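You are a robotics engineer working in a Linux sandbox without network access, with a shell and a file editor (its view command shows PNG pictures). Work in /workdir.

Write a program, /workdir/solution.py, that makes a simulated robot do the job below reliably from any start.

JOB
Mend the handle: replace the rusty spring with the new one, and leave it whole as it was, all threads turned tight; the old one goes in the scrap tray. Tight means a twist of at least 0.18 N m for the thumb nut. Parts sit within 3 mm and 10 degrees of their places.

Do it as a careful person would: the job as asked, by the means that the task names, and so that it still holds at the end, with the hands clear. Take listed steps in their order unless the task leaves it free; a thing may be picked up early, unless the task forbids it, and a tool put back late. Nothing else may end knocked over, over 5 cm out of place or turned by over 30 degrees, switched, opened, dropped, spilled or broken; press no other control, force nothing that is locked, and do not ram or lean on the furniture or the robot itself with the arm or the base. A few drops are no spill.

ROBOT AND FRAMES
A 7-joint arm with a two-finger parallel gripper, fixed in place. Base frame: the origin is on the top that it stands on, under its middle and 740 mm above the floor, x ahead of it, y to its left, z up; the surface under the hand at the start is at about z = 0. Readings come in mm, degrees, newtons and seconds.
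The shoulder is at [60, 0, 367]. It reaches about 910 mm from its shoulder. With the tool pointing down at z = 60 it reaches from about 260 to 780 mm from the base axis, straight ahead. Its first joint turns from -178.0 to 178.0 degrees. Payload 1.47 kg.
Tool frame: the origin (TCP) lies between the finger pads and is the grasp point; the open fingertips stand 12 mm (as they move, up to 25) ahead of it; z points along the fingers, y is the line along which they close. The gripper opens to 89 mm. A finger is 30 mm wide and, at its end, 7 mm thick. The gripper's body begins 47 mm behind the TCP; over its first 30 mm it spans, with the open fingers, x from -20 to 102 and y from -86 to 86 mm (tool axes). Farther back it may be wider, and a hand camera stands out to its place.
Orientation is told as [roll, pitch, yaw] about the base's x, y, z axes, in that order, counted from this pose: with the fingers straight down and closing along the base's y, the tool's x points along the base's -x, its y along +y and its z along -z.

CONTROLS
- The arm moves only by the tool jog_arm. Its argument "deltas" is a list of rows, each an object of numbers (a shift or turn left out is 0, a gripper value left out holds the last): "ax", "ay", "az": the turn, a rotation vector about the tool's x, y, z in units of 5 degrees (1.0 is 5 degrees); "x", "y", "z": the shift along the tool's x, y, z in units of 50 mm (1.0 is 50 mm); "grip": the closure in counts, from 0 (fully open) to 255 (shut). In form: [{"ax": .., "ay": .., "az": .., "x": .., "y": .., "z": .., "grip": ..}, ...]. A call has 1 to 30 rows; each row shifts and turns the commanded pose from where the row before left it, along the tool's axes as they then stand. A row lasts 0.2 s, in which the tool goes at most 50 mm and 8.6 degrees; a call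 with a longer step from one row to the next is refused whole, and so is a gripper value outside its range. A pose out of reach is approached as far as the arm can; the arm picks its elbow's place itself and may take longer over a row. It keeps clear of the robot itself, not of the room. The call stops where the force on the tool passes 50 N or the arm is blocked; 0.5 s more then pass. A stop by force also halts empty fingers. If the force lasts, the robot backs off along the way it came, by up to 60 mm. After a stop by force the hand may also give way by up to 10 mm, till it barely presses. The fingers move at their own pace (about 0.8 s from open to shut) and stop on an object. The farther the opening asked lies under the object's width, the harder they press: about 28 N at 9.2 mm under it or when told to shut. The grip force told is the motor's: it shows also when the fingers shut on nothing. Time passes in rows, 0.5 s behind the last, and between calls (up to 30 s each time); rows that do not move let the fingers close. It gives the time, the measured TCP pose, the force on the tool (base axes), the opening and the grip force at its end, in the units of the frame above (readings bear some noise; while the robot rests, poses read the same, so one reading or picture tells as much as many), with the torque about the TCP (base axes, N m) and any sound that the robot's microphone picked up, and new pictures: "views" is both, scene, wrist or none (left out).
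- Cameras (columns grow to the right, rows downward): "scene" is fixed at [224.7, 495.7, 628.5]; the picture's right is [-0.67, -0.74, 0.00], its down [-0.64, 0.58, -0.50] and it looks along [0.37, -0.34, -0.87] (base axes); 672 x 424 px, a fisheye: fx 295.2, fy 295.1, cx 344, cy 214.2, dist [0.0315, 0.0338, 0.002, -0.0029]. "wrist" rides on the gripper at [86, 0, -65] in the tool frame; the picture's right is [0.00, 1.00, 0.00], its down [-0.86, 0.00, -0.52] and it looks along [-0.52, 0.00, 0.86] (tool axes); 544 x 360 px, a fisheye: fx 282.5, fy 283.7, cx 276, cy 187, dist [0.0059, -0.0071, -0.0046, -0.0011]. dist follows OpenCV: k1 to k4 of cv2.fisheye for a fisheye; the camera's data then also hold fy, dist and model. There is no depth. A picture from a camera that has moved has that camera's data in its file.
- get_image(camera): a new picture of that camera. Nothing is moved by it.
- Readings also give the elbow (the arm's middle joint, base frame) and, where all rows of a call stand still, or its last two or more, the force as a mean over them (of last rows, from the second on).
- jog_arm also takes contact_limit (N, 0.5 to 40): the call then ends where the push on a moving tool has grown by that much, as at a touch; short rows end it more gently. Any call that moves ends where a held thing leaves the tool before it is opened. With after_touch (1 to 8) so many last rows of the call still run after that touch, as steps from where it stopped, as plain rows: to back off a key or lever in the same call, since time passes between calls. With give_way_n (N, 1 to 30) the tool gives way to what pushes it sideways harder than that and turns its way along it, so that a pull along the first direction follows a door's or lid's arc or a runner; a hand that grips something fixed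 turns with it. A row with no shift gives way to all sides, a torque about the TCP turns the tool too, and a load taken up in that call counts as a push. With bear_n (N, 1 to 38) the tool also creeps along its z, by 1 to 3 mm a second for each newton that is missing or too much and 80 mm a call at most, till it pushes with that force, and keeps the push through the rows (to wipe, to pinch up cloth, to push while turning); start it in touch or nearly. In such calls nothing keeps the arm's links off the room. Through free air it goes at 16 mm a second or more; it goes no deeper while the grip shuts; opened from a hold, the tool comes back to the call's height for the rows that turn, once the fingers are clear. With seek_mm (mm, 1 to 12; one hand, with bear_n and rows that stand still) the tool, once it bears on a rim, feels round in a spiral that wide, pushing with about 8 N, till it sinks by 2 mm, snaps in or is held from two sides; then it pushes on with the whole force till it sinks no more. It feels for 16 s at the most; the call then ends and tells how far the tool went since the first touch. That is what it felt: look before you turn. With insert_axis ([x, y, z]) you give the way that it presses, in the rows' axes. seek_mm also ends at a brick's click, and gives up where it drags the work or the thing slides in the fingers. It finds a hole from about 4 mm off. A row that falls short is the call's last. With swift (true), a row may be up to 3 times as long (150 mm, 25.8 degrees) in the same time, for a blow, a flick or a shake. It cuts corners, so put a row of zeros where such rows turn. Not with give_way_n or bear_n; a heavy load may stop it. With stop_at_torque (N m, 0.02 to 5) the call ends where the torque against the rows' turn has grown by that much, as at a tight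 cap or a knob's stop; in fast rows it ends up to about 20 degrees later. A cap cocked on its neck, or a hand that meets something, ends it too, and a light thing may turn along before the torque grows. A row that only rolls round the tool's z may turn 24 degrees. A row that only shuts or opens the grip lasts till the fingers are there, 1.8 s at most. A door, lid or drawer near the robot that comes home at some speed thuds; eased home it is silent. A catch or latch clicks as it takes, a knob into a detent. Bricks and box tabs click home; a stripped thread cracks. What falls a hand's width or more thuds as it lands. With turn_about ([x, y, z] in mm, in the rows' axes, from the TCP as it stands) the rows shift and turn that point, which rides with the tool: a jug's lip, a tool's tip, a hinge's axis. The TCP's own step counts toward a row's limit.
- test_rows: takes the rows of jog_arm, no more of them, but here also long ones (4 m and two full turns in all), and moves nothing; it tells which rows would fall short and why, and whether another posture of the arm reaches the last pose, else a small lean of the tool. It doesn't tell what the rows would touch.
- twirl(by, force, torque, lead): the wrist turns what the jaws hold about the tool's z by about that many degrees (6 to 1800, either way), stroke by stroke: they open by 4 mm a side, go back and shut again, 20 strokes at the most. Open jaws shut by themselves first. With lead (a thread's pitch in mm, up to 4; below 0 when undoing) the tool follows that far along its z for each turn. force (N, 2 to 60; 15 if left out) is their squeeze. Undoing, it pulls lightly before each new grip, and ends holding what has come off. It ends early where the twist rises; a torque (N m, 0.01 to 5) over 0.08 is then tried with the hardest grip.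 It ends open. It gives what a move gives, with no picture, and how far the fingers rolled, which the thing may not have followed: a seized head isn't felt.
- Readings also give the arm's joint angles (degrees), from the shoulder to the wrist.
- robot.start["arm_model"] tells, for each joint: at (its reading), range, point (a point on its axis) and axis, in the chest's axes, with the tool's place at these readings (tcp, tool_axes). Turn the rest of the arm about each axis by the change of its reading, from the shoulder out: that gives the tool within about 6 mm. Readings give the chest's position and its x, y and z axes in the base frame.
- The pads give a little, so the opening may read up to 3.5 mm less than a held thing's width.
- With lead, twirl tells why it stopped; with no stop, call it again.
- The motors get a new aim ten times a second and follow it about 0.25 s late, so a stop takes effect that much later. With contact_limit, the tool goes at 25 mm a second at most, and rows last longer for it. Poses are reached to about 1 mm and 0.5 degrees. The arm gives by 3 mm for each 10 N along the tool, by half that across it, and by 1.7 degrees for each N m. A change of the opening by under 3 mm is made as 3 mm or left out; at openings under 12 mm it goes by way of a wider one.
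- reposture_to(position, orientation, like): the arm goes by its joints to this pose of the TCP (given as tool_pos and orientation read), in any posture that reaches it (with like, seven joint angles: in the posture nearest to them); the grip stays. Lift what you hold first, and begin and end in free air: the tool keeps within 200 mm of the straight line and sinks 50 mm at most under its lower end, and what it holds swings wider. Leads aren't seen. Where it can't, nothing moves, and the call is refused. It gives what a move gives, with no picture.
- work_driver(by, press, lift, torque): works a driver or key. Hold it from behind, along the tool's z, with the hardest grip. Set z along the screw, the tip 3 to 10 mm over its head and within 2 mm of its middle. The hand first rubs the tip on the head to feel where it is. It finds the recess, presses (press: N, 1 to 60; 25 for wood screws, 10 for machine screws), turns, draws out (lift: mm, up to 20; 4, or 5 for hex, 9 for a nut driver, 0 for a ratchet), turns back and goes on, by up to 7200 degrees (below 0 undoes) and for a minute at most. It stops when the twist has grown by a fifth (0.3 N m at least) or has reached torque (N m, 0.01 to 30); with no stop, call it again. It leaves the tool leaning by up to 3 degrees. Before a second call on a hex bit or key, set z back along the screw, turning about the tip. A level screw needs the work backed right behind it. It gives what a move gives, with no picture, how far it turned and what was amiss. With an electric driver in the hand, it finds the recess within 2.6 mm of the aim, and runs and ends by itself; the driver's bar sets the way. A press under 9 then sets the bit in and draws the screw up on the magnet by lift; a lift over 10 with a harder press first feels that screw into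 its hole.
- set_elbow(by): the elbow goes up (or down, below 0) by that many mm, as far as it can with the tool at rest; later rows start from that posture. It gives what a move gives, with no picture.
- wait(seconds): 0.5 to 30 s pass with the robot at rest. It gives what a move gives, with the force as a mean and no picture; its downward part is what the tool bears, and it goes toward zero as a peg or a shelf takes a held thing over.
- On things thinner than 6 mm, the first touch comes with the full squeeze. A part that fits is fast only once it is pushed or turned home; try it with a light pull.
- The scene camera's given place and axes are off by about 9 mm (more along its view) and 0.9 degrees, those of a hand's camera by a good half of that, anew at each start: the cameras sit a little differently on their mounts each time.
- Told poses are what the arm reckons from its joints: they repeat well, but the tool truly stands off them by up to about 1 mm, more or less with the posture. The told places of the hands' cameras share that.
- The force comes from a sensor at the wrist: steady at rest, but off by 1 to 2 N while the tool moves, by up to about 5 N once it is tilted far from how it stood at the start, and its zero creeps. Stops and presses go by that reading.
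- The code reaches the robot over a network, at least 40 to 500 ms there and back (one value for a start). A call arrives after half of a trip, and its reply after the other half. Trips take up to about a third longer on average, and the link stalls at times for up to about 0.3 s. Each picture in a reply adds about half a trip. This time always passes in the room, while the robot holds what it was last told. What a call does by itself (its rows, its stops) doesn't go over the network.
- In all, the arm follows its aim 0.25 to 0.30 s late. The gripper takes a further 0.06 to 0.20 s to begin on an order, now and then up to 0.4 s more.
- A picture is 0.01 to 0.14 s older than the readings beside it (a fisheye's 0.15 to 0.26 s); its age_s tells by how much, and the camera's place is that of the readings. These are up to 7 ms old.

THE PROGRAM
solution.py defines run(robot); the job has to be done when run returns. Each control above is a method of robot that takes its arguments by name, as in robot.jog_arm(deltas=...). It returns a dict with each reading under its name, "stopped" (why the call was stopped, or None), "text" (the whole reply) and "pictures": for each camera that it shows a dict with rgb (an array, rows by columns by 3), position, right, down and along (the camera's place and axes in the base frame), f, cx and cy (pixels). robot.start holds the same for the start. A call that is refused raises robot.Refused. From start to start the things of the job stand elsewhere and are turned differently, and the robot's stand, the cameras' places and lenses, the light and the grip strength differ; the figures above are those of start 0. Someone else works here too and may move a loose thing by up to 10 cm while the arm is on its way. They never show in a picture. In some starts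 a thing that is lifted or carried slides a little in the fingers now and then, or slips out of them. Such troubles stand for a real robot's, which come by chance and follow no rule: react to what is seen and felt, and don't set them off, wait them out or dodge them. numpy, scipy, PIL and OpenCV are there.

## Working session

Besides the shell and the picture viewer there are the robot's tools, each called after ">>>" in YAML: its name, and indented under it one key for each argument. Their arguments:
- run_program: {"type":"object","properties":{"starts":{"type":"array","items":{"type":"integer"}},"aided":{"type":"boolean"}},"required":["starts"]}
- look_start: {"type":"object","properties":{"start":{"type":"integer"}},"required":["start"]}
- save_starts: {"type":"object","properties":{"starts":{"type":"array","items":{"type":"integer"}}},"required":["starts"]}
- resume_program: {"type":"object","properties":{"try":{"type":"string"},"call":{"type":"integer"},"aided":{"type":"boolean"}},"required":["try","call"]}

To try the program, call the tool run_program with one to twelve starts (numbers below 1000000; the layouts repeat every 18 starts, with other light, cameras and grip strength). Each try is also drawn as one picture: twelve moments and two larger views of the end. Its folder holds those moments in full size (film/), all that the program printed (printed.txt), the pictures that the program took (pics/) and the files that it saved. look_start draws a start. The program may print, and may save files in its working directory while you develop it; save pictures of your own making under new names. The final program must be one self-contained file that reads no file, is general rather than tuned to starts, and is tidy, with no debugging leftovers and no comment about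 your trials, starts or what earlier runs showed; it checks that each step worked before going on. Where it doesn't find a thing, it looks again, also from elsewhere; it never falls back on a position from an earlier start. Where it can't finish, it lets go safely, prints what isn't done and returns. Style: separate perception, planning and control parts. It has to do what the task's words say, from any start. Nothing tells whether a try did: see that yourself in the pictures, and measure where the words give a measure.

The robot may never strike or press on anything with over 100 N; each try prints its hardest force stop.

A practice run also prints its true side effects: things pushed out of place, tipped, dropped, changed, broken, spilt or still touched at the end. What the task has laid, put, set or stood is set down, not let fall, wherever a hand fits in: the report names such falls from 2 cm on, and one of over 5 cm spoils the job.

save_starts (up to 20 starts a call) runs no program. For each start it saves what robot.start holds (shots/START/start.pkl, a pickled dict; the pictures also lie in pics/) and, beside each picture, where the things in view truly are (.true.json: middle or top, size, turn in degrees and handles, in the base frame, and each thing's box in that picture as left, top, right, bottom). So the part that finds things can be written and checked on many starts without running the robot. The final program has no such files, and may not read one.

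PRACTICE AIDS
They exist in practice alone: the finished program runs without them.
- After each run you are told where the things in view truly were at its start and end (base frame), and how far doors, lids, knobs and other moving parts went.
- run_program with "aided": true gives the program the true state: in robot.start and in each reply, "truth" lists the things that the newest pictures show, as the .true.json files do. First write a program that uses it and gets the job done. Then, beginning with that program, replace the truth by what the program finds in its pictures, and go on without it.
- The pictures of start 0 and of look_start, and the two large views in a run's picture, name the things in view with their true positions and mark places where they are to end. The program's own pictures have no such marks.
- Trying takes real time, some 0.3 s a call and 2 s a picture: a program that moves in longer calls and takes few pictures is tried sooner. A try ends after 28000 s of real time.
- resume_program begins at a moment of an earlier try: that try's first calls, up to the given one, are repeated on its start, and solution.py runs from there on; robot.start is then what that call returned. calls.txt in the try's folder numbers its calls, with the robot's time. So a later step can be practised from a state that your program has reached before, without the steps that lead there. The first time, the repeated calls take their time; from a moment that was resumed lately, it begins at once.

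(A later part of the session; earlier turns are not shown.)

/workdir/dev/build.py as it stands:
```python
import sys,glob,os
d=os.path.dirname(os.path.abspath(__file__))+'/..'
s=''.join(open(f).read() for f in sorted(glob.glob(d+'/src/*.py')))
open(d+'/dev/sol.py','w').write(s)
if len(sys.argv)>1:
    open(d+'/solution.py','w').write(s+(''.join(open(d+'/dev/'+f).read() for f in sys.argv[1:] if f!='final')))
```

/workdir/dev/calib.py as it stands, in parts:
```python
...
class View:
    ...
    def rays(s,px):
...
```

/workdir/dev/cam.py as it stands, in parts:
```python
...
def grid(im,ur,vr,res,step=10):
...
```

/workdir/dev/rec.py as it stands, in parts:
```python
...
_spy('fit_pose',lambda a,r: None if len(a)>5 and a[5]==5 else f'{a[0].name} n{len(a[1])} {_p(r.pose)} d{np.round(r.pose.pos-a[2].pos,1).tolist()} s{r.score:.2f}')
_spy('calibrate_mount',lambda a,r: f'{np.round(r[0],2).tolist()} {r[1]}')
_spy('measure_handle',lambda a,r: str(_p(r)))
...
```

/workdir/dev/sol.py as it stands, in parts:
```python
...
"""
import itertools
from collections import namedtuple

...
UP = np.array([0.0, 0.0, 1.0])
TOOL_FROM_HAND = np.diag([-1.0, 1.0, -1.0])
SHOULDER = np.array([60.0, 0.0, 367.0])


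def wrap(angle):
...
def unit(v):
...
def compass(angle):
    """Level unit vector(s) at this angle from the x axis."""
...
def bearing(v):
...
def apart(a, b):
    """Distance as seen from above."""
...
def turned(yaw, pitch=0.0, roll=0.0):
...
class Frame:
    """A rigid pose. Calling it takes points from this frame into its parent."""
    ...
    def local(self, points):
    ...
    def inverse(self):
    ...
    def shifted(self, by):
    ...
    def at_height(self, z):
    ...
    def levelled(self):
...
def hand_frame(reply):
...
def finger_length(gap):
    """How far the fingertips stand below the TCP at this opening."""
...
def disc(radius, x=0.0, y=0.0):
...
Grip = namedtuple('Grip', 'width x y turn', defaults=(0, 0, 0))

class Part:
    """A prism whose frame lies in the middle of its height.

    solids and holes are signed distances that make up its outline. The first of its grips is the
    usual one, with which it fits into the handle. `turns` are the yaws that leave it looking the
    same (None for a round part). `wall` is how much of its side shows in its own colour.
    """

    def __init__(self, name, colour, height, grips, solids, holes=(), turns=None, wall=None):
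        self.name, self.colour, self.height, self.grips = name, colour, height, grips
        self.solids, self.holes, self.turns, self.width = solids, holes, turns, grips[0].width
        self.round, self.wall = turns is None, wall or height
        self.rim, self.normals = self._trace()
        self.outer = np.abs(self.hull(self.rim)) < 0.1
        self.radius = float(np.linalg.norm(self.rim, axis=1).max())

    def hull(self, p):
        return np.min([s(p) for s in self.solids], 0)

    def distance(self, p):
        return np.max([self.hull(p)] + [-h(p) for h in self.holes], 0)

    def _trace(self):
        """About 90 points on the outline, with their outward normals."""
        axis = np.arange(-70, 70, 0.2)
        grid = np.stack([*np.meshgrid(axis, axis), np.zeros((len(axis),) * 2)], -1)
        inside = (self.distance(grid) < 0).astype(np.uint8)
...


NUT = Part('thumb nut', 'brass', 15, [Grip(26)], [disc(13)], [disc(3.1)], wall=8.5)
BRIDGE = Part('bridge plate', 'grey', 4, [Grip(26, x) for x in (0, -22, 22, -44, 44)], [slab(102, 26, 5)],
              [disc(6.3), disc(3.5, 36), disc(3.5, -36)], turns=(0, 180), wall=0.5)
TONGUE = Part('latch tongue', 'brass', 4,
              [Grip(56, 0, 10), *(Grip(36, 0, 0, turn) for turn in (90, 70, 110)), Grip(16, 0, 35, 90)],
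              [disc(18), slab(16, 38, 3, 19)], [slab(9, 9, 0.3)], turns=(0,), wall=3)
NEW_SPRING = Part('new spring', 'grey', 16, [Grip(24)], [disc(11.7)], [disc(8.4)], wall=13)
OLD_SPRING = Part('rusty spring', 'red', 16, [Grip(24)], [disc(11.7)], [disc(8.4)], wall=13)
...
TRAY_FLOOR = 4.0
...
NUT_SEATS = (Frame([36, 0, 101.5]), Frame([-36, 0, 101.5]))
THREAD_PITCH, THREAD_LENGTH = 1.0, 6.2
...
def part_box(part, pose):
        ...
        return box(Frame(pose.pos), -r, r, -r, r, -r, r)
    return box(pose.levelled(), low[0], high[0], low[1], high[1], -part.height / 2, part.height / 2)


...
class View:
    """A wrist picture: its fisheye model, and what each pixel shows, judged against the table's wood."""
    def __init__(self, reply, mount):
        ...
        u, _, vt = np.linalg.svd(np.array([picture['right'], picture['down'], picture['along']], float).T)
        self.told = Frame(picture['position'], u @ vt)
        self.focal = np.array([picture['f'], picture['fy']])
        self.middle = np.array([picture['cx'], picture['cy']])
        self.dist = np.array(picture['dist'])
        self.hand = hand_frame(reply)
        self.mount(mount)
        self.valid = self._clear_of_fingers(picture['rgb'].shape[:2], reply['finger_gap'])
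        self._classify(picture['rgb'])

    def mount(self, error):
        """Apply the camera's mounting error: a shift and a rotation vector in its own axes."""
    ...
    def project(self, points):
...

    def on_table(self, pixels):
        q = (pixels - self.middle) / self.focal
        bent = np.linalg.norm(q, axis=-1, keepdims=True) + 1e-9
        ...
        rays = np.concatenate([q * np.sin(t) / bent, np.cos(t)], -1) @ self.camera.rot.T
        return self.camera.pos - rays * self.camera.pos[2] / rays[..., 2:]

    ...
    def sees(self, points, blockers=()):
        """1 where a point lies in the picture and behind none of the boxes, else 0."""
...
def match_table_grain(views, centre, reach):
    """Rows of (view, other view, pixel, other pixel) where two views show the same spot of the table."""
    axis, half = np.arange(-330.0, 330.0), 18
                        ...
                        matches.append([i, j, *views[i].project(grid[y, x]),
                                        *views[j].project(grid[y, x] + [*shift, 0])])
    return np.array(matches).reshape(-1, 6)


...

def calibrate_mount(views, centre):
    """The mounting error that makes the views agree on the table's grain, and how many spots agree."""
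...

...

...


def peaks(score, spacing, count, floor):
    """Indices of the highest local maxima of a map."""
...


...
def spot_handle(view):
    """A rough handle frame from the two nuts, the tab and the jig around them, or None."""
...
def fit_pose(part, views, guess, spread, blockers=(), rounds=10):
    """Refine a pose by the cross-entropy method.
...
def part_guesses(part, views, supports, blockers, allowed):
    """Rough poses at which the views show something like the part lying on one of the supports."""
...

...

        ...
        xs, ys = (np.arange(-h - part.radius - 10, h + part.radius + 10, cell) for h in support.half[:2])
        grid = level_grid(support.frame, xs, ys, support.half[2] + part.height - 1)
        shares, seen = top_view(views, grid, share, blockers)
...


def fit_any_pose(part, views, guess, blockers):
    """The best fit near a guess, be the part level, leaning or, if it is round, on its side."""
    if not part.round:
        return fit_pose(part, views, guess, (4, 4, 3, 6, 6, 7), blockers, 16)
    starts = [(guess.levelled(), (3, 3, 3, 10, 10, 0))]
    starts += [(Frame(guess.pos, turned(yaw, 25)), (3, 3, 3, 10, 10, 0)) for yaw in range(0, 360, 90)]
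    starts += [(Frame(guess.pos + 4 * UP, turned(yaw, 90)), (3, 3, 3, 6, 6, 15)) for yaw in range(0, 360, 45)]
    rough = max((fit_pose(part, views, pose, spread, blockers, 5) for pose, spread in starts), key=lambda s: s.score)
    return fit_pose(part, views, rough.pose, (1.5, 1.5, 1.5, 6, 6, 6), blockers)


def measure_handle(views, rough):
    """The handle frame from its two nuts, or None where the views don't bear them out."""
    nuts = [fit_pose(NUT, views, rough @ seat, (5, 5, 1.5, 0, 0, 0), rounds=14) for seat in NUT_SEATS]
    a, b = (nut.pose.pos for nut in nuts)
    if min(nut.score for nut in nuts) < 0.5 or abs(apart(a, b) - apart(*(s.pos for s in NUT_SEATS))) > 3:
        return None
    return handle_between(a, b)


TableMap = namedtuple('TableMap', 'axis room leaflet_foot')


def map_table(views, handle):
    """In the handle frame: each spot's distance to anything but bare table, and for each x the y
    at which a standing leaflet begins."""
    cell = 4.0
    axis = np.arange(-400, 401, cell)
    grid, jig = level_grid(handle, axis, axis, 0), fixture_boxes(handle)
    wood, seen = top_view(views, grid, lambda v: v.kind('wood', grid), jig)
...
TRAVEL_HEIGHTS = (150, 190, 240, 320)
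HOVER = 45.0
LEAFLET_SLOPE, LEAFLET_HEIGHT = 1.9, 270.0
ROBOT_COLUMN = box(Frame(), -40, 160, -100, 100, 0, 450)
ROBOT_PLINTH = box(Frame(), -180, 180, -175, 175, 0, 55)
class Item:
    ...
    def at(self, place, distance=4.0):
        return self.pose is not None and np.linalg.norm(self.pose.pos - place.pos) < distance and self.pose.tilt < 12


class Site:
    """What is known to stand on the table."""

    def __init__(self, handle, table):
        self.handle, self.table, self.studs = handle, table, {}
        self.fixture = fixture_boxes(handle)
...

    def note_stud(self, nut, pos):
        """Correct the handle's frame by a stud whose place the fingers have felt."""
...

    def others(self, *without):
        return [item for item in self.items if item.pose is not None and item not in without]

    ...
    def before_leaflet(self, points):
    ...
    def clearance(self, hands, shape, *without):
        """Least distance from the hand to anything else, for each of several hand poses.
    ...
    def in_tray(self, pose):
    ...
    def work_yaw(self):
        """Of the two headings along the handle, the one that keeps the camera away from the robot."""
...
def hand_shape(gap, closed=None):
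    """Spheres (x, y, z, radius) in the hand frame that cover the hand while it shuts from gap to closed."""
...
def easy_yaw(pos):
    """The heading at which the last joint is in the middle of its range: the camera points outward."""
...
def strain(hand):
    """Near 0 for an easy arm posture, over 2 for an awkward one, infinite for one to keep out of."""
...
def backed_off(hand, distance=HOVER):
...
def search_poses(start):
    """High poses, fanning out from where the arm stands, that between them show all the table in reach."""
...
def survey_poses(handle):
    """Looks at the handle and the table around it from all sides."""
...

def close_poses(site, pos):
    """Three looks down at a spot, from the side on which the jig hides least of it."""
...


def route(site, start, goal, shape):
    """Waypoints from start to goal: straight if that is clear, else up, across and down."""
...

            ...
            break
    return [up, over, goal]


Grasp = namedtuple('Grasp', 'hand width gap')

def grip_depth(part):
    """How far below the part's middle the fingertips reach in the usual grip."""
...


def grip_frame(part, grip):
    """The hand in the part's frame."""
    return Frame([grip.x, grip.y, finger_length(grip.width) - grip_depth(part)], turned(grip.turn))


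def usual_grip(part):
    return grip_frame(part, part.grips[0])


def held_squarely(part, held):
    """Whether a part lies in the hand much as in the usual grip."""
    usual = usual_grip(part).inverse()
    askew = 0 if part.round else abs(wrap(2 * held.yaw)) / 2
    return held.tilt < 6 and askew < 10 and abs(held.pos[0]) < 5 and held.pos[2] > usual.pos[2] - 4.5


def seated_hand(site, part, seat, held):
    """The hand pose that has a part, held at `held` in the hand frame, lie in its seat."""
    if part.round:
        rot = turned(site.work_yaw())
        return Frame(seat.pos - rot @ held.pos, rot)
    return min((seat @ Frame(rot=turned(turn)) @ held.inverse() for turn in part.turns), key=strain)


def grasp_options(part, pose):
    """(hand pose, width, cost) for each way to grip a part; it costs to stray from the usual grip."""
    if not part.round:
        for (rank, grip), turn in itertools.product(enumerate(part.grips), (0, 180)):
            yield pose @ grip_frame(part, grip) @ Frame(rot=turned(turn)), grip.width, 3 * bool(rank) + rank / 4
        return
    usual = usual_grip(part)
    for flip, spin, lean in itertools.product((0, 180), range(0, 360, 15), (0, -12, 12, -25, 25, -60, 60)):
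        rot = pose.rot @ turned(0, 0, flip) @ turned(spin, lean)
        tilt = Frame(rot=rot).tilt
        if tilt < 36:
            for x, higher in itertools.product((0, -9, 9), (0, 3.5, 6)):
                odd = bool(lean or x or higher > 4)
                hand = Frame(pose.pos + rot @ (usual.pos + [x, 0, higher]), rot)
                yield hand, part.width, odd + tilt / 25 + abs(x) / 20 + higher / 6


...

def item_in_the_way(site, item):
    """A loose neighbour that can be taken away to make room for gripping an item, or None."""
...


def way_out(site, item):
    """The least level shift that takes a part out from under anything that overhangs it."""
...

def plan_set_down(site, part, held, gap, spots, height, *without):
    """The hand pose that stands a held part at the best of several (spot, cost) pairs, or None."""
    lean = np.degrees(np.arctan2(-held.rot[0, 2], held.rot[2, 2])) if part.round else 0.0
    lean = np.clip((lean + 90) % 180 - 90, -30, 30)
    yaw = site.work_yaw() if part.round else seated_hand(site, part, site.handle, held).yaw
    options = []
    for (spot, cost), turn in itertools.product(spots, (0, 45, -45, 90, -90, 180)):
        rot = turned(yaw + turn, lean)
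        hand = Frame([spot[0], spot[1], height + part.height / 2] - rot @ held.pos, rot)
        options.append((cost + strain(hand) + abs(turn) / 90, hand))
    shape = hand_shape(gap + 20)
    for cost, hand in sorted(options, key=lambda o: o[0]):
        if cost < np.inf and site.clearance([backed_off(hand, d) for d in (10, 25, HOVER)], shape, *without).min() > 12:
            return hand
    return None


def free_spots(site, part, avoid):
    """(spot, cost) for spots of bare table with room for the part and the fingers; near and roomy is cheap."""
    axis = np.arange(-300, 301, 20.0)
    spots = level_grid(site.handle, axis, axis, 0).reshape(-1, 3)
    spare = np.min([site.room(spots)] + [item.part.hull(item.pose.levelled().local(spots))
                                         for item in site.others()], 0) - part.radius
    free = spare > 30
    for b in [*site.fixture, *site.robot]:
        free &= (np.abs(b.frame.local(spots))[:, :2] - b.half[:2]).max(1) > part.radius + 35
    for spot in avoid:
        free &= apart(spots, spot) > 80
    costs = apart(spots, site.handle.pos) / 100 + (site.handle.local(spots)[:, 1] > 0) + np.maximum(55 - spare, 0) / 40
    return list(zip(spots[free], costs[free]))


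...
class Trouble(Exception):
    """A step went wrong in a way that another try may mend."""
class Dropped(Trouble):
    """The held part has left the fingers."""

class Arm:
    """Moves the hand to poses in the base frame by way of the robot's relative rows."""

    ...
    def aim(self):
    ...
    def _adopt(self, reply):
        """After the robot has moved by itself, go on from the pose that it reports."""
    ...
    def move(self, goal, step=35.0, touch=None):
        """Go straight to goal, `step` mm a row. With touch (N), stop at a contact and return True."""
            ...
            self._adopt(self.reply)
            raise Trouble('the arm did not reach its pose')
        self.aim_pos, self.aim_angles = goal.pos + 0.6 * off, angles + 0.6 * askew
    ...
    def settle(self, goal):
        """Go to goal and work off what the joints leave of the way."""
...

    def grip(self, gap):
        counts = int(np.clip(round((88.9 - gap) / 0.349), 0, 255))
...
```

```bash
cd /workdir; cp -r src /tmp/src_v2; cat > dev/ed.py <<'E'
A,B,C,D,E=[f'/workdir/src/{x}.py' for x in('a_model','b_perception','c_planning','d_control','e_job')]
def sub(f,a,b,n=1):
    s=open(f).read(); assert s.count(a)==n,(f,a,s.count(a)); open(f,'w').write(s.replace(a,b))
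def between(f,a,b,new):
    s=open(f).read(); assert s.count(a)==1,(f,a,s.count(a)); i=s.index(a); j=s.index(b,i+1) if b else len(s); open(f,'w').write(s[:i]+new+s[j:])
E
cd dev; python3 - <<'EE'
from ed import *
# ---------------- geometry
sub(A,"SHOULDER = np.array([60.0, 0.0, 367.0])\n","SHOULDER = np.array([60.0, 0.0, 367.0])\nCAMERA_IN_HAND = np.array([-86.0, 0.0, 65.0])\n")
between(A,"class Part:","    def hull(",'''class Part:
    """A prism whose frame lies in the middle of its height, perhaps with a round hub below it.

    solids and holes are signed distances that make up its outline. The first of its grips is the
    usual one, with which it fits into the handle; in it the fingertips reach `depth` below its
    middle. `turns` are the yaws that leave it looking the same (None for a round part). `wall` is
    how much of its side shows in its own colour.
    """

    def __init__(self, name, colour, height, grips, solids, holes=(), turns=None, wall=None, depth=None, hub=0.0):
        self.name, self.colour, self.height, self.hub = name, colour, height, hub
        self.grips, self.width, self.depth = grips, grips[0].width, depth or height / 2
        self.solids, self.holes, self.turns = solids, holes, turns
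        self.round, self.wall = turns is None, wall or height
        self.rim, self.normals = self._trace()
        self.outer = np.abs(self.hull(self.rim)) < 0.1
        self.radius = float(np.linalg.norm(self.rim, axis=1).max())
        self.stand = height / 2 + hub
        edge = self.rim[self.outer][::3]
        self.corners = np.vstack([edge + height / 2 * UP, edge - height / 2 * UP, hub * unit(edge) - self.stand * UP])

    def rest(self, rot):
        """The height of its middle above a level support when it is turned like this."""
        return float(-(self.corners @ rot[2]).min())

''')
sub(A,"NUT = Part('thumb nut', 'brass', 15, [Grip(26)], [disc(13)], [disc(3.1)], wall=8.5)","NUT = Part('thumb nut', 'brass', 9, [Grip(26)], [disc(13)], [disc(3.1)], wall=8.5, depth=8, hub=6)")
sub(A,"[disc(8.4)], wall=13)","[disc(8.4)], wall=13, depth=5)",2)
sub(A,"101.5","104.5",2)
sub(A,"low[1], high[1], -part.height / 2, part.height / 2)","low[1], high[1], -part.stand, part.height / 2)")

# ---------------- perception
sub(B,'''        self.told = Frame(picture['position'], u @ vt)
''','''        self.hand = hand_frame(reply)
        self.told = Frame(self.hand(CAMERA_IN_HAND), u @ vt)
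''')
sub(B,'''        self.dist = np.array(picture['dist'])
        self.hand = hand_frame(reply)
''','''        self.dist = np.array(picture['dist'])
''')
sub(B,"    def on_table(self, pixels):\n","    def on_level(self, pixels, z):\n")
sub(B,"return self.camera.pos - rays * self.camera.pos[2] / rays[..., 2:]","return self.camera.pos - rays * ((self.camera.pos[2] - z) / rays[:, 2])[:, None]")
sub(B,'''    """Rows of (view, other view, pixel, other pixel) where two views show the same spot of the table."""''','''    """Rows of (view, other view, pixel, other pixel, height) where two views show the same spot of the table."""''')
sub(B,'''*views[j].project(grid[y, x] + [*shift, 0])])
    return np.array(matches).reshape(-1, 6)
''','''*views[j].project(grid[y, x] + [*shift, 0]), 0.0])
    return np.array(matches).reshape(-1, 7)
''')
between(B,"def calibrate_mount(","def peaks(",'''def match_nuts(views, handle):
    """Rows like those of match_table_grain for the middles of the two nuts."""
    matches = []
    for nut in (handle @ seat for seat in NUT_SEATS):
        fits = [(i, fit_pose(NUT, [view], nut, (1.5, 1.5, 0, 0, 0, 0))) for i, view in enumerate(views)
                if view.sees(nut(NUT.rim[NUT.outer])).mean() > 0.75]
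        pixels = [(i, views[i].project(fit.pose.pos)) for i, fit in fits if fit.score > 0.55]
        matches += [[i, j, *a, *b, nut.pos[2]] for (i, a), (j, b) in itertools.permutations(pixels, 2)]
    return np.array(matches).reshape(-1, 7)


def adjust_mount(views, matches, error, tolerance):
    """The mounting error that makes the views agree on the matches, and which matches then agree."""
    expected = np.array([8.0, 8.0, 8.0, 1.0, 1.0, 1.0])

    def misfit(trial):
        ends = np.zeros((2, len(matches), 3))
        for i, view in enumerate(views):
            view.mount(trial)
            for k in (0, 1):
                rows = matches[:, k] == i
                ends[k, rows] = view.on_level(matches[rows, 2 + 2 * k:4 + 2 * k], matches[rows, 6])
        return np.r_[(ends[0] - ends[1])[:, :2].ravel(), trial / expected]

    error = least_squares(misfit, error, loss='cauchy', f_scale=tolerance, x_scale=expected).x
    return error, matches[np.linalg.norm(misfit(error)[:-6].reshape(-1, 2), axis=1) < 1.5]


def calibrate_mount(views, centre):
    """The mounting error by the table's grain, from coarse to fine, and the matches that bear it out."""
    error = np.zeros(6)
    for view in views:
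        view.mount(error)
    for reach, tolerances in ((26, (4, 1)), (5, (0.7,)), (3, (0.7,))):
        matches = match_table_grain(views, centre, reach)
        for tolerance in tolerances:
            error, agreeing = adjust_mount(views, matches, error, tolerance)
    return error, agreeing


''')
sub(B,"support.half[2] + part.height - 1)","support.half[2] + part.stand + part.height / 2 - 1)")
between(B,"def fit_any_pose(","def measure_handle(",'''def fit_any_pose(part, views, guess, blockers):
    """The best fit near a guess, be the part level, leaning or, if it is round, on its side."""
    level, spin = guess.levelled(), 0 if part.round else 7
    starts = [(guess, (3, 3, 3, 6, 6, 7)), (level, (4, 4, 4, 8, 8, spin))]
    leans = [turned(yaw, 25) @ turned(-yaw) for yaw in range(0, 360, 90)]
    starts += [(Frame(guess.pos, lean @ level.rot), (3, 3, 3, 10, 10, spin)) for lean in leans]
    if part.round:
        starts += [(Frame(guess.pos + 3 * UP, turned(yaw, 90)), (3, 3, 3, 6, 6, 15)) for yaw in range(0, 180, 30)]
    rough = max((fit_pose(part, views, pose, spread, blockers, 6) for pose, spread in starts), key=lambda s: s.score)
    return fit_pose(part, views, rough.pose, (1.5, 1.5, 1.5, 5, 5, 5), blockers)


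def resting_pose(part, pose, expected):
    """Tidy a fitted pose by the ways in which the part can lie, and settle which end of it is up."""
    if not part.round:
        rot = turned(pose.yaw) if pose.tilt < 5 else pose.rot
    else:
        axis = pose.rot[:, 2] * np.sign(pose.rot[2, 2])
        if axis[2] < 0.5 and axis @ expected.rot[:, 2] < 0:
            axis = -axis
        tilt = np.degrees(np.arccos(np.clip(axis[2], -1, 1)))
        tilt = next((stable for stable in (0, 90) if abs(tilt - stable) < 11), tilt)
        hub_up = tilt == 0 and part.hub and pose.pos[2] < part.stand - part.hub / 2
        rot = turned(bearing(axis), 180 if hub_up else tilt)
    on_table = abs(pose.pos[2] - part.rest(rot)) < 2.5
    return Frame(pose.pos, rot).at_height(part.rest(rot) if on_table else pose.pos[2])


''')

# ---------------- planning
sub(C,"HOVER = 45.0\n","HOVER = 45.0\nLEAN_RANGE = (-28.0, 58.0)\n")
sub(C,"self.handle, self.table, self.studs = handle, table, {}","self.handle, self.table = handle, table")
between(C,"    def note_stud(","    def others(","")
sub(C,'''        return self.pose is not None and np.linalg.norm(self.pose.pos - place.pos) < distance and self.pose.tilt < 12
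''','''        return self.pose is not None and np.linalg.norm(self.pose.pos - place.pos) < distance and self.pose.tilt < 12

    def stands_on_table(self):
        return self.pose is not None and self.pose.tilt < 1 and abs(self.pose.pos[2] - self.part.stand) < 1
''')
sub(C,'''def close_poses(site, pos):''','''def handle_poses(handle, yaw, turns, height):
    return [Frame(handle.pos, turned(yaw + turn)).at_height(height) for turn in turns]


def close_poses(site, pos):''')
between(C,"def grip_depth(","def item_in_the_way(",'''def grip_frame(part, grip):
    """The hand in the part's frame."""
    return Frame([grip.x, grip.y, finger_length(grip.width) - part.depth], turned(grip.turn))


def usual_grip(part):
    return grip_frame(part, part.grips[0])


def held_squarely(part, held):
    """Whether a part lies in the hand much as in the usual grip."""
    off = held.pos - usual_grip(part).inverse().pos
    askew = 0 if part.round else abs(wrap(2 * held.yaw)) / 2
    return held.tilt < 6 and askew < 10 and abs(off[0]) < 3 and abs(off[2]) < 3


def seated_hand(site, part, seat, held):
    """The hand pose that has a part, held at `held` in the hand frame, lie in its seat."""
    if part.round:
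        rot = turned(site.work_yaw())
        return Frame(seat.pos - rot @ held.pos, rot)
    return min((seat @ Frame(rot=turned(turn)) @ held.inverse() for turn in part.turns), key=strain)


def hand_for_seat(site, item):
    """The easiest hand pose that grips an item in its seat."""
    holds = [(usual_grip(item.part) @ Frame(rot=turned(turn))).inverse() for turn in (0, 180)]
    return min((seated_hand(site, item.part, item.seat, held) for held in holds), key=strain)


def best_rest(part, held_rot):
    """The hand's lean that sets a held round part down as near to upright as it can, and how it then lies.

    A quarter turn is all that the hand can give at a time, so the part may come to lie on its
    side (90 or -90) or upside down (180).
    """
    in_hand = np.degrees(np.arctan2(held_rot[0, 2], held_rot[2, 2]))
    uprights, tips_at = ((0,), 12) if part.hub else ((0, 180), 22)
    for lie in (*uprights, 90, -90, 180):
        lean = wrap(lie - in_hand)
        if abs(lean - np.clip(lean, *LEAN_RANGE)) < tips_at:
            break
    return float(np.clip(lean, *LEAN_RANGE)), 0 if lie in uprights else lie


def flat_grasps(site, item):
    """(cost, hand pose, width) for each way to grip a plate; it costs to stray from the usual grip."""
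    for (rank, grip), turn in itertools.product(enumerate(item.part.grips), (0, 180)):
        hand = grip_frame(item.part, grip) @ Frame(rot=turned(turn))
        at_seat = strain(seated_hand(site, item.part, item.seat, hand.inverse()))
        yield (5 + rank / 4 if rank else min(at_seat, 5)), item.pose @ hand, grip.width


def round_grasps(item):
    """The same for a round part. It costs most to take it so that it can't be set down upright."""
    part, pose, length = item.part, item.pose, finger_length(item.part.width)
    for spin in range(0, 360, 15):
        across = pose.rot @ compass(spin)
        if abs(across[2]) > 0.5:
            continue
        up = unit(UP - across * across[2])
        upright = np.column_stack([np.cross(across, up), across, up])
        along_axis = np.degrees(np.arctan2(*(pose.rot[:, 2] @ upright)[::2]))
        for lean in {0, -12, 12, -25, 25, LEAN_RANGE[1], round(along_axis) * (abs(along_axis) < 28)}:
            rot = upright @ turned(0, lean)
            held_rot = rot.T @ pose.rot
            cost = abs(best_rest(part, held_rot)[1]) / 15
            if lean == LEAN_RANGE[1]:
                yield cost + 3, Frame(pose.pos + rot @ [-12, 0, length - 2.5], rot), part.width
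                continue
            askew = np.degrees(np.arccos(min(1, abs(held_rot[2, 2]))))
            for x, higher in itertools.product((0, -9, 9), (0, 2.5, 6)):
                odd = askew > 5 or x or higher > 4
                hand = Frame(pose.pos + rot @ [x, 0, length - part.depth + higher], rot)
                yield cost + bool(odd) + abs(lean) / 25 + abs(x) / 20 + higher / 6, hand, part.width


def plan_grasp(site, item, *without):
    """The easiest grasp that keeps clear of everything else, or None."""
    part, best, least = item.part, None, np.inf
    options = [(cost, strain(hand), hand, width) for cost, hand, width in
               (round_grasps(item) if part.round else flat_grasps(site, item))]
    options = sorted(((cost + awkward, hand, width) for cost, awkward, hand, width in options if awkward < 7),
                     key=lambda option: option[0])
    size = 60 if part.round else 1
    for spare, first in itertools.product((16, 9), range(0, len(options), size)):
        batch = options[first:first + size]
        lowest, _, width = batch[0]
        if lowest > least:
            continue
        sweeps = [backed_off(hand, d) for _, hand, _ in batch for d in (0 if part.round else 3.5, 20, HOVER)]
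        gaps = site.clearance(sweeps, hand_shape(width + spare, width), item, *without).reshape(-1, 3).min(1)
        for (cost, hand, _), gap in zip(batch, gaps):
            cost += (spare < 16) + max(0, 9 - gap) / 3
            if gap > 2 and cost < least:
                best, least = Grasp(hand, width, width + spare), cost
    return best


''')
between(C,"def plan_set_down(","def free_spots(",'''def plan_set_down(site, part, held, gap, spots, height, *without):
    """The hand pose that sets a held part down at the best of several (spot, cost) pairs, or None.

    A part that won't come to stand upright is left with room for the leaning grip that turns it on.
    """
    lean, lie = best_rest(part, held.rot) if part.round else (0.0, 0)
    yaw = site.work_yaw() if part.round else seated_hand(site, part, site.handle, held).yaw
    options = []
    for (spot, cost), turn in itertools.product(spots, (0, 45, -45, 90, -90, 135, -135, 180)):
        rot = turned(yaw + turn, lean)
        level = rot if part.round else rot @ turned(held.yaw) @ held.rot.T
        middle = np.array([spot[0], spot[1], height + part.rest(level @ held.rot)])
        hands = [Frame(middle - level @ held.pos, level)]
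        if lie and not height:
            hands.append(backed_off(Frame(middle + 14 * UP, turned(yaw + turn + 180 * (lie < 0), LEAN_RANGE[1])), 15))
        options.append((cost + sum(map(strain, hands)) + abs(turn) / 90, hands))
    shape = hand_shape(gap + 20)
    for cost, hands in sorted(options, key=lambda option: option[0]):
        sweeps = [backed_off(hand, d).shifted(8 * UP) for hand in hands for d in (4, 20, HOVER)]
        if cost < np.inf and site.clearance(sweeps, shape, *without).min() > 12:
            return hands[0]
    return None


def probing_offsets(step):
    """Level offsets on a six-sided net, from the middle outward."""
    rings = ((1, range(0, 360, 60)), (1.73, range(30, 360, 60)), (2, range(0, 360, 60)))
    return [np.zeros(3)] * 2 + [step * radius * compass(angle) for radius, angles in rings for angle in angles]


''')

# ---------------- control
sub(D,'''class Arm:''','''class Cramped(Trouble):
    """The arm's posture kept it from reaching a pose."""


class Arm:''')
sub(D,"raise Trouble('the arm did not reach its pose')","raise Cramped('the arm did not reach its pose')")
sub(D,'''    def grip(self, gap):''','''    def relax(self):
        """Get high above the table, by whichever way is open, and into an easy posture."""
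        azimuth = float(bearing(self.hand.pos - SHOULDER))
        free = Frame(SHOULDER + 400 * compass(azimuth), turned(azimuth + 180)).at_height(380)
        for _ in range(3):
            for waypoint in (self.aim.at_height(free.pos[2]), Frame(free.pos, self.aim.rot)):
                with contextlib.suppress(Cramped):
                    self.move(waypoint, 25, touch=20)
            if self.hand.pos[2] > 330:
                self._adopt(self.robot.reposture_to(position=free.pos.tolist(), orientation=[0, 0, float(free.yaw)],
                                                    like=[azimuth, 0, 0, 110, 0, 70, 0]))
                return

    def grip(self, gap):''')
sub(A,"import itertools\n","import contextlib\nimport itertools\n")
EE
cd ..; cat > src/e_job.py <<'E'
# ============================================================================================= job

TIGHT = 0.3
FOUND = 0.5


class Mender:
    """Takes the handle apart, swaps the springs and builds it up again."""

    def __init__(self, robot):
        self.arm = Arm(robot)
        self.mount = np.zeros(6)
        self.site = None
        self.item, self.held, self.width = None, None, 0.0
        self.bad_spots = []

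    # ------------------------------------------------------------------ looking and getting about

    def look(self):
        return View(self.arm.picture(), self.mount)

    def travel(self, goal):
        waypoints, shape = [goal], hand_shape(self.arm.gap)
        if self.item:
            load = self.held(self.item.part.corners)
            shape = np.vstack([shape, np.c_[load, np.zeros(len(load))]])
        if self.site:
            waypoints = route(self.site, self.arm.aim, goal, shape)
        for waypoint in waypoints:
            self.arm.move(waypoint, 25 if self.item else 35)

    def looks_from(self, poses):
        views = []
        for pose in poses:
            self.travel(pose)
            views.append(self.look())
        return views

    def sightings_of_handle(self):
        if self.arm.reply.get('pictures'):
            yield spot_handle(View(self.arm.reply, self.mount))
        for pose in search_poses(self.arm.hand):
            self.arm.move(self.arm.aim.at_height(max(340, self.arm.aim.pos[2])))
            yield spot_handle(self.looks_from([pose])[0])

    def survey(self):
        """Find the handle, calibrate the camera on it and the table around it, and map that table."""
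        for rough in filter(None, self.sightings_of_handle()):
            self.arm.move(self.arm.aim.at_height(max(330, self.arm.aim.pos[2])))
            poses = list(survey_poses(rough))
            self.arm.move(poses[0].at_height(330))
            views = self.looks_from(poses)
            self.mount, grain = calibrate_mount(views, rough.pos)
            handle = measure_handle(views, next(filter(None, map(spot_handle, views)), rough))
            if handle is None or len(grain) < 60:
                continue
            close = self.looks_from(handle_poses(handle, easy_yaw(handle.pos), (120, 0, -120), 140))
            nuts = match_nuts(views + close, handle)
            self.mount, _ = adjust_mount(views + close, np.vstack([grain, nuts, nuts]), self.mount, 0.7)
            handle = measure_handle(close, handle) or handle
            self.site = Site(handle, map_table(views, handle))
            for item in (self.site.tray, self.site.new_spring):
                item.pose = next((fit.pose for fit in self.candidates(item, views)), None)
            return
        raise Trouble('the handle was not found')

    def candidates(self, item, views):
        """Where the views may show an item, the likeliest first."""
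        site, part = self.site, item.part

        def allowed(points):
            free = site.before_leaflet(points) > 0
            for other in site.others(item):
                if other.part.colour == part.colour and other is not site.tray:
                    free &= np.linalg.norm(points - other.pose.pos, axis=-1) > 20
            return free

        supports = site.supports()[:1 if item is site.tray else None]
        spread = (6, 6, 0, 0, 0, 7) if item is site.tray else (3, 3, 2.5, 0, 0, 0 if part.round else 7)
        fits = [fit_pose(part, views, guess, spread, site.blockers(), 7)
                for guess in part_guesses(part, views, supports, site.blockers(), allowed)]
        return sorted((fit for fit in fits if fit.score > 0.3), key=lambda fit: -fit.score)

    def inspect(self, item, guess):
        """Look at a spot from three sides, and note the item's pose if it is there."""
        views = self.looks_from(close_poses(self.site, guess.pos))
        fit = fit_any_pose(item.part, views, guess, self.site.blockers())
        if fit.score > FOUND:
            item.pose = resting_pose(item.part, fit.pose, guess)
        return fit.score > FOUND

    def search(self, item):
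        """Look all round the handle for an item whose place isn't known."""
        site, item.pose = self.site, None
        self.arm.grip(89)
        for shift in (0, -170, 170):
            views = self.looks_from(survey_poses(site.handle @ Frame([shift, -abs(shift) / 3, 0])))
            site.tray.pose = next((fit.pose for fit in self.candidates(site.tray, views)), site.tray.pose)
            if item is site.tray and item.pose is not None:
                return
            for candidate in self.candidates(item, views)[:3]:
                if self.inspect(item, candidate.pose):
                    return
        raise Trouble(f'the {item.part.name} was not found')

    def locate(self, item):
        """Make sure of an item's pose: look where it was last, then everywhere."""
        if item.pose is None or not self.inspect(item, item.pose):
            self.search(item)

    def fit_in_seat(self, item, doubt):
        """Look at the handle from three sides, and fit the item near its seat."""
        self.arm.grip(70)
        views = self.looks_from(handle_poses(self.site.handle, self.site.work_yaw(), (-45, 45, 0), TRAVEL_HEIGHTS[0]))
        blockers = self.site.fixture if item.part is NEW_SPRING else ()
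        return fit_pose(item.part, views, item.seat, (doubt, doubt, 1.5, 0, 0, 0 if item.part.round else 3), blockers)

    def confirm_seated(self, item):
        fit = self.fit_in_seat(item, 1.5)
        item.pose = fit.pose
        seated = fit.score > 0.35 and item.at(item.seat, 3) and abs(wrap(fit.pose.yaw - item.seat.yaw)) < 9
        item.pose = item.seat if seated else None
        if not seated:
            raise Trouble(f'the {item.part.name} is not seen in its place')

    # ------------------------------------------------------------------------- taking and putting

    def clasp(self, item, width):
        """Shut the fingers on an item and note how it lies in them."""
        self.arm.grip(width - 12)
        if not -5 < self.arm.gap - width < 3:
            item.pose = None
            raise Trouble(f'the fingers missed the {item.part.name}')
        self.hold(item, width)

    def hold(self, item, width):
        self.item, self.held, self.width = item, self.arm.hand.inverse() @ item.pose, width
        item.pose = None

    def release(self, spare=12):
        item, self.item = self.item, None
        item.pose = self.arm.hand @ self.held
        self.arm.grip(self.width + spare)
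        self.arm.rise(HOVER)

    def fingers_empty(self):
        return self.arm.gap < self.width - 7

    def check_grip(self):
        if self.fingers_empty():
            raise Dropped(f'the {self.item.part.name} is no longer in the fingers')

    def check_hold(self):
        """See that the part still lies in the fingers as it was taken, and measure just how."""
        part, view = self.item.part, self.look()
        self.check_grip()
        expected = view.hand @ self.held
        fit = fit_pose(part, [view], expected, (2.5, 2.5, 0, 0, 0, 0 if part.round else 3))
        slid = abs(view.hand.local(fit.pose.pos)[0] - self.held.pos[0])
        if fit.score < 0.4 or slid > (1.8 if part is NUT else 3):
            raise Trouble(f'the {part.name} has slid in the fingers')
        self.held = view.hand.inverse() @ fit.pose

    def find_grasp(self, item):
        """Plan a grasp, first putting aside a loose neighbour if that leaves no room for one."""
        grasp = plan_grasp(self.site, item)
        other = None if grasp else item_in_the_way(self.site, item)
        if other:
            self.pick_up(other)
            self.park()
            grasp = plan_grasp(self.site, item)
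        if grasp is None:
            item.pose = None
            raise Trouble(f'there is no room to grip the {item.part.name}')
        return grasp

    def hover_over(self, item):
        """Bring the open hand over a loose item. Returns the grasp, corrected by a close look."""
        part = item.part
        for _ in range(4):
            if item.pose is None:
                self.search(item)
            grasp = self.find_grasp(item)
            self.arm.grip(grasp.gap)
            self.travel(backed_off(grasp.hand))
            spread = (2.5, 2.5, 0, 0, 0, 0 if part.round else 4)
            fit = fit_pose(part, [self.look()], item.pose, spread, self.site.blockers())
            if fit.score > 0.9 * FOUND:
                hand, item.pose = fit.pose @ item.pose.inverse() @ grasp.hand, fit.pose
                return grasp._replace(hand=hand)
            item.pose = None
        raise Trouble(f'the {part.name} was not seen from close by')

    def pinch_height(self, hand, width):
        """Feel for what a thin plate lies on, and stand so that the fingertips just reach it when they shut.

        Returns how far above its expected height that support was met.
        """
        def lengthening():
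            return finger_length(width) - finger_length(self.arm.gap)

        short = self.arm.feel_down(backed_off(hand, -lengthening() - 3), early=5)
        above = float((self.arm.hand.pos - hand.pos) @ hand.rot[:, 2]) + lengthening()
        self.arm.move(backed_off(hand, above - 0.4 if short > 0.7 else -1), step=2)
        return above

    def pick_up(self, item):
        """Take a loose item from wherever it lies."""
        arm, part = self.arm, item.part
        hand, width, _ = self.hover_over(item)
        arm.settle(backed_off(hand, HOVER - 10))
        short = arm.feel_down(hand) if part.round else self.pinch_height(hand, width)
        if short > 3:
            item.pose = None
            raise Trouble(f'the fingers met something beside the {part.name}')
        shift = way_out(self.site, item)
        self.clasp(item, width)
        if shift.any():
            arm.move(arm.aim.shifted(shift + 3 * UP), step=4, touch=8)
        arm.rise(HOVER)

    def take_from_seat(self, item):
        """Lift the bridge plate, the tongue or a spring off the handle."""
        arm, part, hand = self.arm, item.part, hand_for_seat(self.site, item)
        arm.grip(part.width + 11)
        self.travel(hand.at_height(TRAVEL_HEIGHTS[0]))
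        arm.settle(hand.at_height(TRAVEL_HEIGHTS[0] - 8))
        if part is BRIDGE:
            short = self.pinch_height(hand, part.width)
        else:
            short = arm.feel_down(backed_off(hand, -1 if part is TONGUE else 0))
        if short > 3:
            item.pose = None
            raise Trouble(f'the fingers met something above the {part.name}')
        self.clasp(item, part.width)
        if arm.move(arm.aim.at_height(TRAVEL_HEIGHTS[0]), step=5, touch=15):
            self.release()
            item.pose = None
            raise Trouble(f'the {part.name} stuck on its way up')

    def set_down(self, hand):
        """Lower the held part until it stands, and let go. False if something is in the way."""
        self.travel(backed_off(hand))
        if self.arm.feel_down(backed_off(hand, -7), early=11) > (16 if hand.tilt < 5 else 22):
            self.arm.rise(HOVER)
            return False
        self.check_grip()
        self.release()
        return True

    def park(self):
        """Set the held part down on a free spot of the table."""
        item, part = self.item, self.item.part
        for _ in range(4):
            spots = free_spots(self.site, part, self.bad_spots)
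            hand = plan_set_down(self.site, part, self.held, self.width, spots, 0)
            if hand is None:
                break
            if self.set_down(hand):
                item.pose = item.pose.at_height(part.rest(item.pose.rot))
                return
            self.bad_spots.append(hand.pos)
        raise Trouble(f'no free spot was found for the {part.name}')

    def fetch(self, item):
        """Take a located item in the usual grip, by way of free spots if it lies badly for that."""
        for _ in range(6):
            known_way_up = item.stands_on_table() or not item.part.hub
            self.pick_up(item)
            hand = seated_hand(self.site, item.part, item.seat, self.held)
            if known_way_up and held_squarely(item.part, self.held) and strain(hand) < 5:
                return
            self.park()
            self.locate(item)
        raise Trouble(f'the {item.part.name} could not be taken squarely')

    def lower_into(self, seat):
        """Thread the held part over the spindle or the studs until it lies at seat.

        A round part is touched down spot by spot, as a steady push would shove it up in the
        fingers; a plate is borne down and moved round till it sinks.
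        """
        arm, part = self.arm, self.item.part
        pin_top = max(b.frame.pos[2] + b.half[2] for b in self.site.fixture if part.hull(seat.local(b.frame.pos)) < 0)
        stroke = pin_top - (seat.pos[2] - part.stand)
        self.travel(seated_hand(self.site, part, seat, self.held).at_height(TRAVEL_HEIGHTS[0]))
        self.check_hold()
        if part.round:
            tries = [(Frame(offset), None) for offset in probing_offsets(1.0 if part is NUT else 2.0)]
        else:
            tries = [(Frame(rot=turned(twist)), width) for twist, width in ((0, 4), (1, 6), (-1, 6), (0, 9))]
        for change, width in tries:
            hand = seated_hand(self.site, part, seat, self.held) @ change
            arm.settle(backed_off(hand, stroke + 5))
            short = arm.feel_down(backed_off(hand, -3), early=5) - 3
            for _ in range(2):
                if width and short > 2.5:
                    arm.seek(width)
                    short = arm.feel_down(arm.hand.at_height(hand.pos[2] - 3), early=stroke + 4) - 3
            self.check_grip()
            if -2.5 < short <= 2.5:
                return
            arm.move(arm.aim.at_height(hand.pos[2] + stroke + 5), step=5, touch=15)
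            if short < 0:
                break
        raise Trouble(f'the {part.name} did not go into its place')

    # ------------------------------------------------------------------------------------ threads

    def turn_nut(self, **arguments):
        """One call of twirl. Returns how far the fingers rolled and why they stopped."""
        rolled, stopped = self.arm.twirl(**arguments)
        if self.arm.gap < NUT.width - 7:
            raise Trouble('the thumb nut is not on its stud')
        self.arm.move(self.arm.hand.levelled())
        return rolled, stopped

    def unscrew(self, nut):
        arm = self.arm
        hand, nut.pose = seated_hand(self.site, NUT, nut.pose, usual_grip(NUT).inverse()), None
        arm.grip(NUT.width + 16)
        self.travel(hand.at_height(TRAVEL_HEIGHTS[0]))
        arm.settle(hand.at_height(TRAVEL_HEIGHTS[0] - 4))
        if arm.feel_down(hand) > 3:
            raise Trouble('the fingers met something beside the thumb nut')
        for _ in range(6):
            if 'come off' in self.turn_nut(by=-1800, lead=-THREAD_PITCH, force=25)[1]:
                nut.pose = arm.hand @ usual_grip(NUT).inverse()
                self.clasp(nut, NUT.width)
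                arm.move(arm.aim.at_height(TRAVEL_HEIGHTS[0]), step=5)
                return
        raise Trouble('the thumb nut did not come off')

    def screw_down(self, nut):
        """Turn the nut that the hand has just set on its stud until it is tight."""
        self.item, total = None, 0.0
        for _ in range(6):
            rolled, stopped = self.turn_nut(by=1800, lead=THREAD_PITCH, force=15, torque=TIGHT)
            total += rolled
            if 'torque asked' in stopped:
                break
        self.arm.move(self.arm.aim.at_height(TRAVEL_HEIGHTS[0]), step=8)
        if 'torque asked' not in stopped or total < 0.7 * 360 * THREAD_LENGTH / THREAD_PITCH:
            raise Trouble('the thumb nut did not run down its thread')
        self.confirm_seated(nut)

    # -------------------------------------------------------------------------------------- steps

    def on_stud(self, nut):
        lift = nut.pose.pos[2] - nut.seat.pos[2]
        return apart(nut.pose.pos, nut.seat.pos) < 3 and -3 < lift < THREAD_LENGTH + 3 and nut.pose.tilt < 12

    def take(self, item):
        """Get an item into the hand from the handle, or from wherever it has fallen."""
        if item.part is NUT and self.on_stud(item):
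            self.unscrew(item)
        elif item.at(item.seat):
            self.take_from_seat(item)
        else:
            self.pick_up(item)

    def take_off(self, item):
        if item.pose is None:
            self.search(item)
        if not item.stands_on_table():
            self.take(item)
            self.park()

    def scrap(self, item):
        site = self.site
        for thing in (site.tray, item):
            if thing.pose is None:
                self.search(thing)
        if site.in_tray(item.pose):
            return
        self.take(item)
        for _ in range(3):
            spots = [(site.tray.pose.pos, 0)]
            hand = plan_set_down(site, item.part, self.held, self.width, spots, TRAY_FLOOR, site.tray)
            if hand is None:
                break
            self.travel(hand.at_height(TRAVEL_HEIGHTS[0]))
            seen = next((fit.pose for fit in self.candidates(site.tray, [self.look()])), None)
            if seen is None:
                break
            moved, site.tray.pose = apart(seen.pos, site.tray.pose.pos), seen
            if moved < 8 and self.set_down(hand):
                self.locate(item)
                if site.in_tray(item.pose):
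                    return
                break
        site.tray.pose = None
        raise Trouble('the rusty spring did not get into the scrap tray')

    def centre_spring(self, spring):
        """Push the seated spring to the middle by two grips across each other, between the studs."""
        arm, width = self.arm, spring.part.width
        for turn in (45, -45):
            hand = hand_for_seat(self.site, spring) @ Frame(UP, turned(turn))
            arm.grip(width + 12)
            self.travel(hand.at_height(TRAVEL_HEIGHTS[0]))
            arm.settle(hand.at_height(TRAVEL_HEIGHTS[0] - 20))
            if arm.feel_down(hand) < 3:
                arm.settle(hand)
                self.clasp(spring, width)
                self.release()
            arm.move(arm.aim.at_height(TRAVEL_HEIGHTS[0]), step=8)

    def fit_spring(self, spring):
        self.locate(spring)
        if not spring.at(spring.seat, 8):
            self.fetch(spring)
            self.lower_into(spring.seat)
            self.release()
        for allowed in (1.5, 2.3, 2.3):
            fit = self.fit_in_seat(spring, 2.5)
            spring.pose = fit.pose
            if fit.score < 0.35 or not spring.at(spring.seat, 8):
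                break
            if apart(spring.pose.pos, spring.seat.pos) < allowed:
                return
            self.centre_spring(spring)
        spring.pose = None
        raise Trouble('the new spring does not stand in the middle of its seat')

    def fit_plate(self, item):
        self.locate(item)
        if not item.at(item.seat):
            self.fetch(item)
            self.lower_into(item.seat)
            self.release(10)
        self.confirm_seated(item)

    def fit_nut(self, nut):
        self.locate(nut)
        if self.on_stud(nut):
            self.unscrew(nut)
            self.park()
            self.locate(nut)
        self.fetch(nut)
        self.lower_into(nut.seat.shifted(THREAD_LENGTH * UP))
        self.screw_down(nut)

    def recover(self, trouble):
        """After a failed step: have the hand empty and above the work."""
        arm = self.arm
        if self.item and (isinstance(trouble, Dropped) or self.fingers_empty()):
            self.item = None
        if not self.item and (arm.reply['grasp_force'] > 1 or arm.gap < 30):
            arm.grip(max(arm.gap + 8, 34))
        if arm.hand.pos[2] < TRAVEL_HEIGHTS[0] - 2:
            with contextlib.suppress(Cramped):
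                arm.move(backed_off(arm.aim, min(HOVER, TRAVEL_HEIGHTS[0] - arm.hand.pos[2])), step=5, touch=20)
                arm.move(arm.aim.at_height(TRAVEL_HEIGHTS[0]), step=5, touch=20)
        if isinstance(trouble, Cramped):
            arm.relax()
        if self.item:
            self.park()

    def attempt(self, step, item, tries=8):
        trouble = None
        for _ in range(tries):
            try:
                if trouble:
                    self.recover(trouble)
                step(item)
                return
            except Trouble as new:
                print(f'{item.part.name}: {new}')
                trouble = new
        raise trouble

    def steps(self):
        site = self.site
        stack = (*site.nuts, site.bridge, site.tongue)
        return ([(f'take off the {item.part.name}', self.take_off, item) for item in stack]
                + [('put the rusty spring in the scrap tray', self.scrap, site.old_spring),
                   ('fit the new spring', self.fit_spring, site.new_spring)]
                + [(f'refit the {item.part.name}', self.fit_plate, item) for item in (site.tongue, site.bridge)]
                + [('screw the thumb nut tight', self.fit_nut, nut) for nut in site.nuts])

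    def withdraw(self):
        self.arm.move(self.arm.aim.at_height(max(TRAVEL_HEIGHTS[2], self.arm.aim.pos[2])))


def run(robot):
    mender, left = Mender(robot), ['find the handle', 'mend it']
    try:
        mender.survey()
        steps = mender.steps()
        left = [name for name, _, _ in steps]
        for name, step, item in steps:
            mender.attempt(step, item)
            left.remove(name)
        mender.withdraw()
        print('The handle is mended.')
    except (Trouble, robot.Refused) as trouble:
        print(f'Stopped because {trouble}. Not done: {"; ".join(left)}.')
        try:
            mender.recover(trouble)
            mender.withdraw()
        except (Trouble, robot.Refused) as further:
            print(f'The hand could not be cleared: {further}.')
E
cd dev; python3 - <<'EE'
from ed import *
sub(C,'''    return [up, over, goal]
''','''    return [hand for hand, end in ((up, start), (over, goal)) if hand.pos[2] > end.pos[2] + 2] + [goal]
''')
sub('rec.py',"f'{np.round(r[0],2).tolist()} {r[1]}')","f'{np.round(r[0],2).tolist()} {len(r[1])}')\n_spy('adjust_mount',lambda a,r: f'{np.round(r[0],2).tolist()} {len(r[1])}/{len(a[1])}' if len(a[0])>7 else None)")
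sub('rec.py',"a[5]==5","a[5]==6 or a[0] is NUT and tuple(a[3][:3])==(1.5,1.5,0)")
EE
python3 build.py; python3 -c "import sol"
```

```text
(no output)
```

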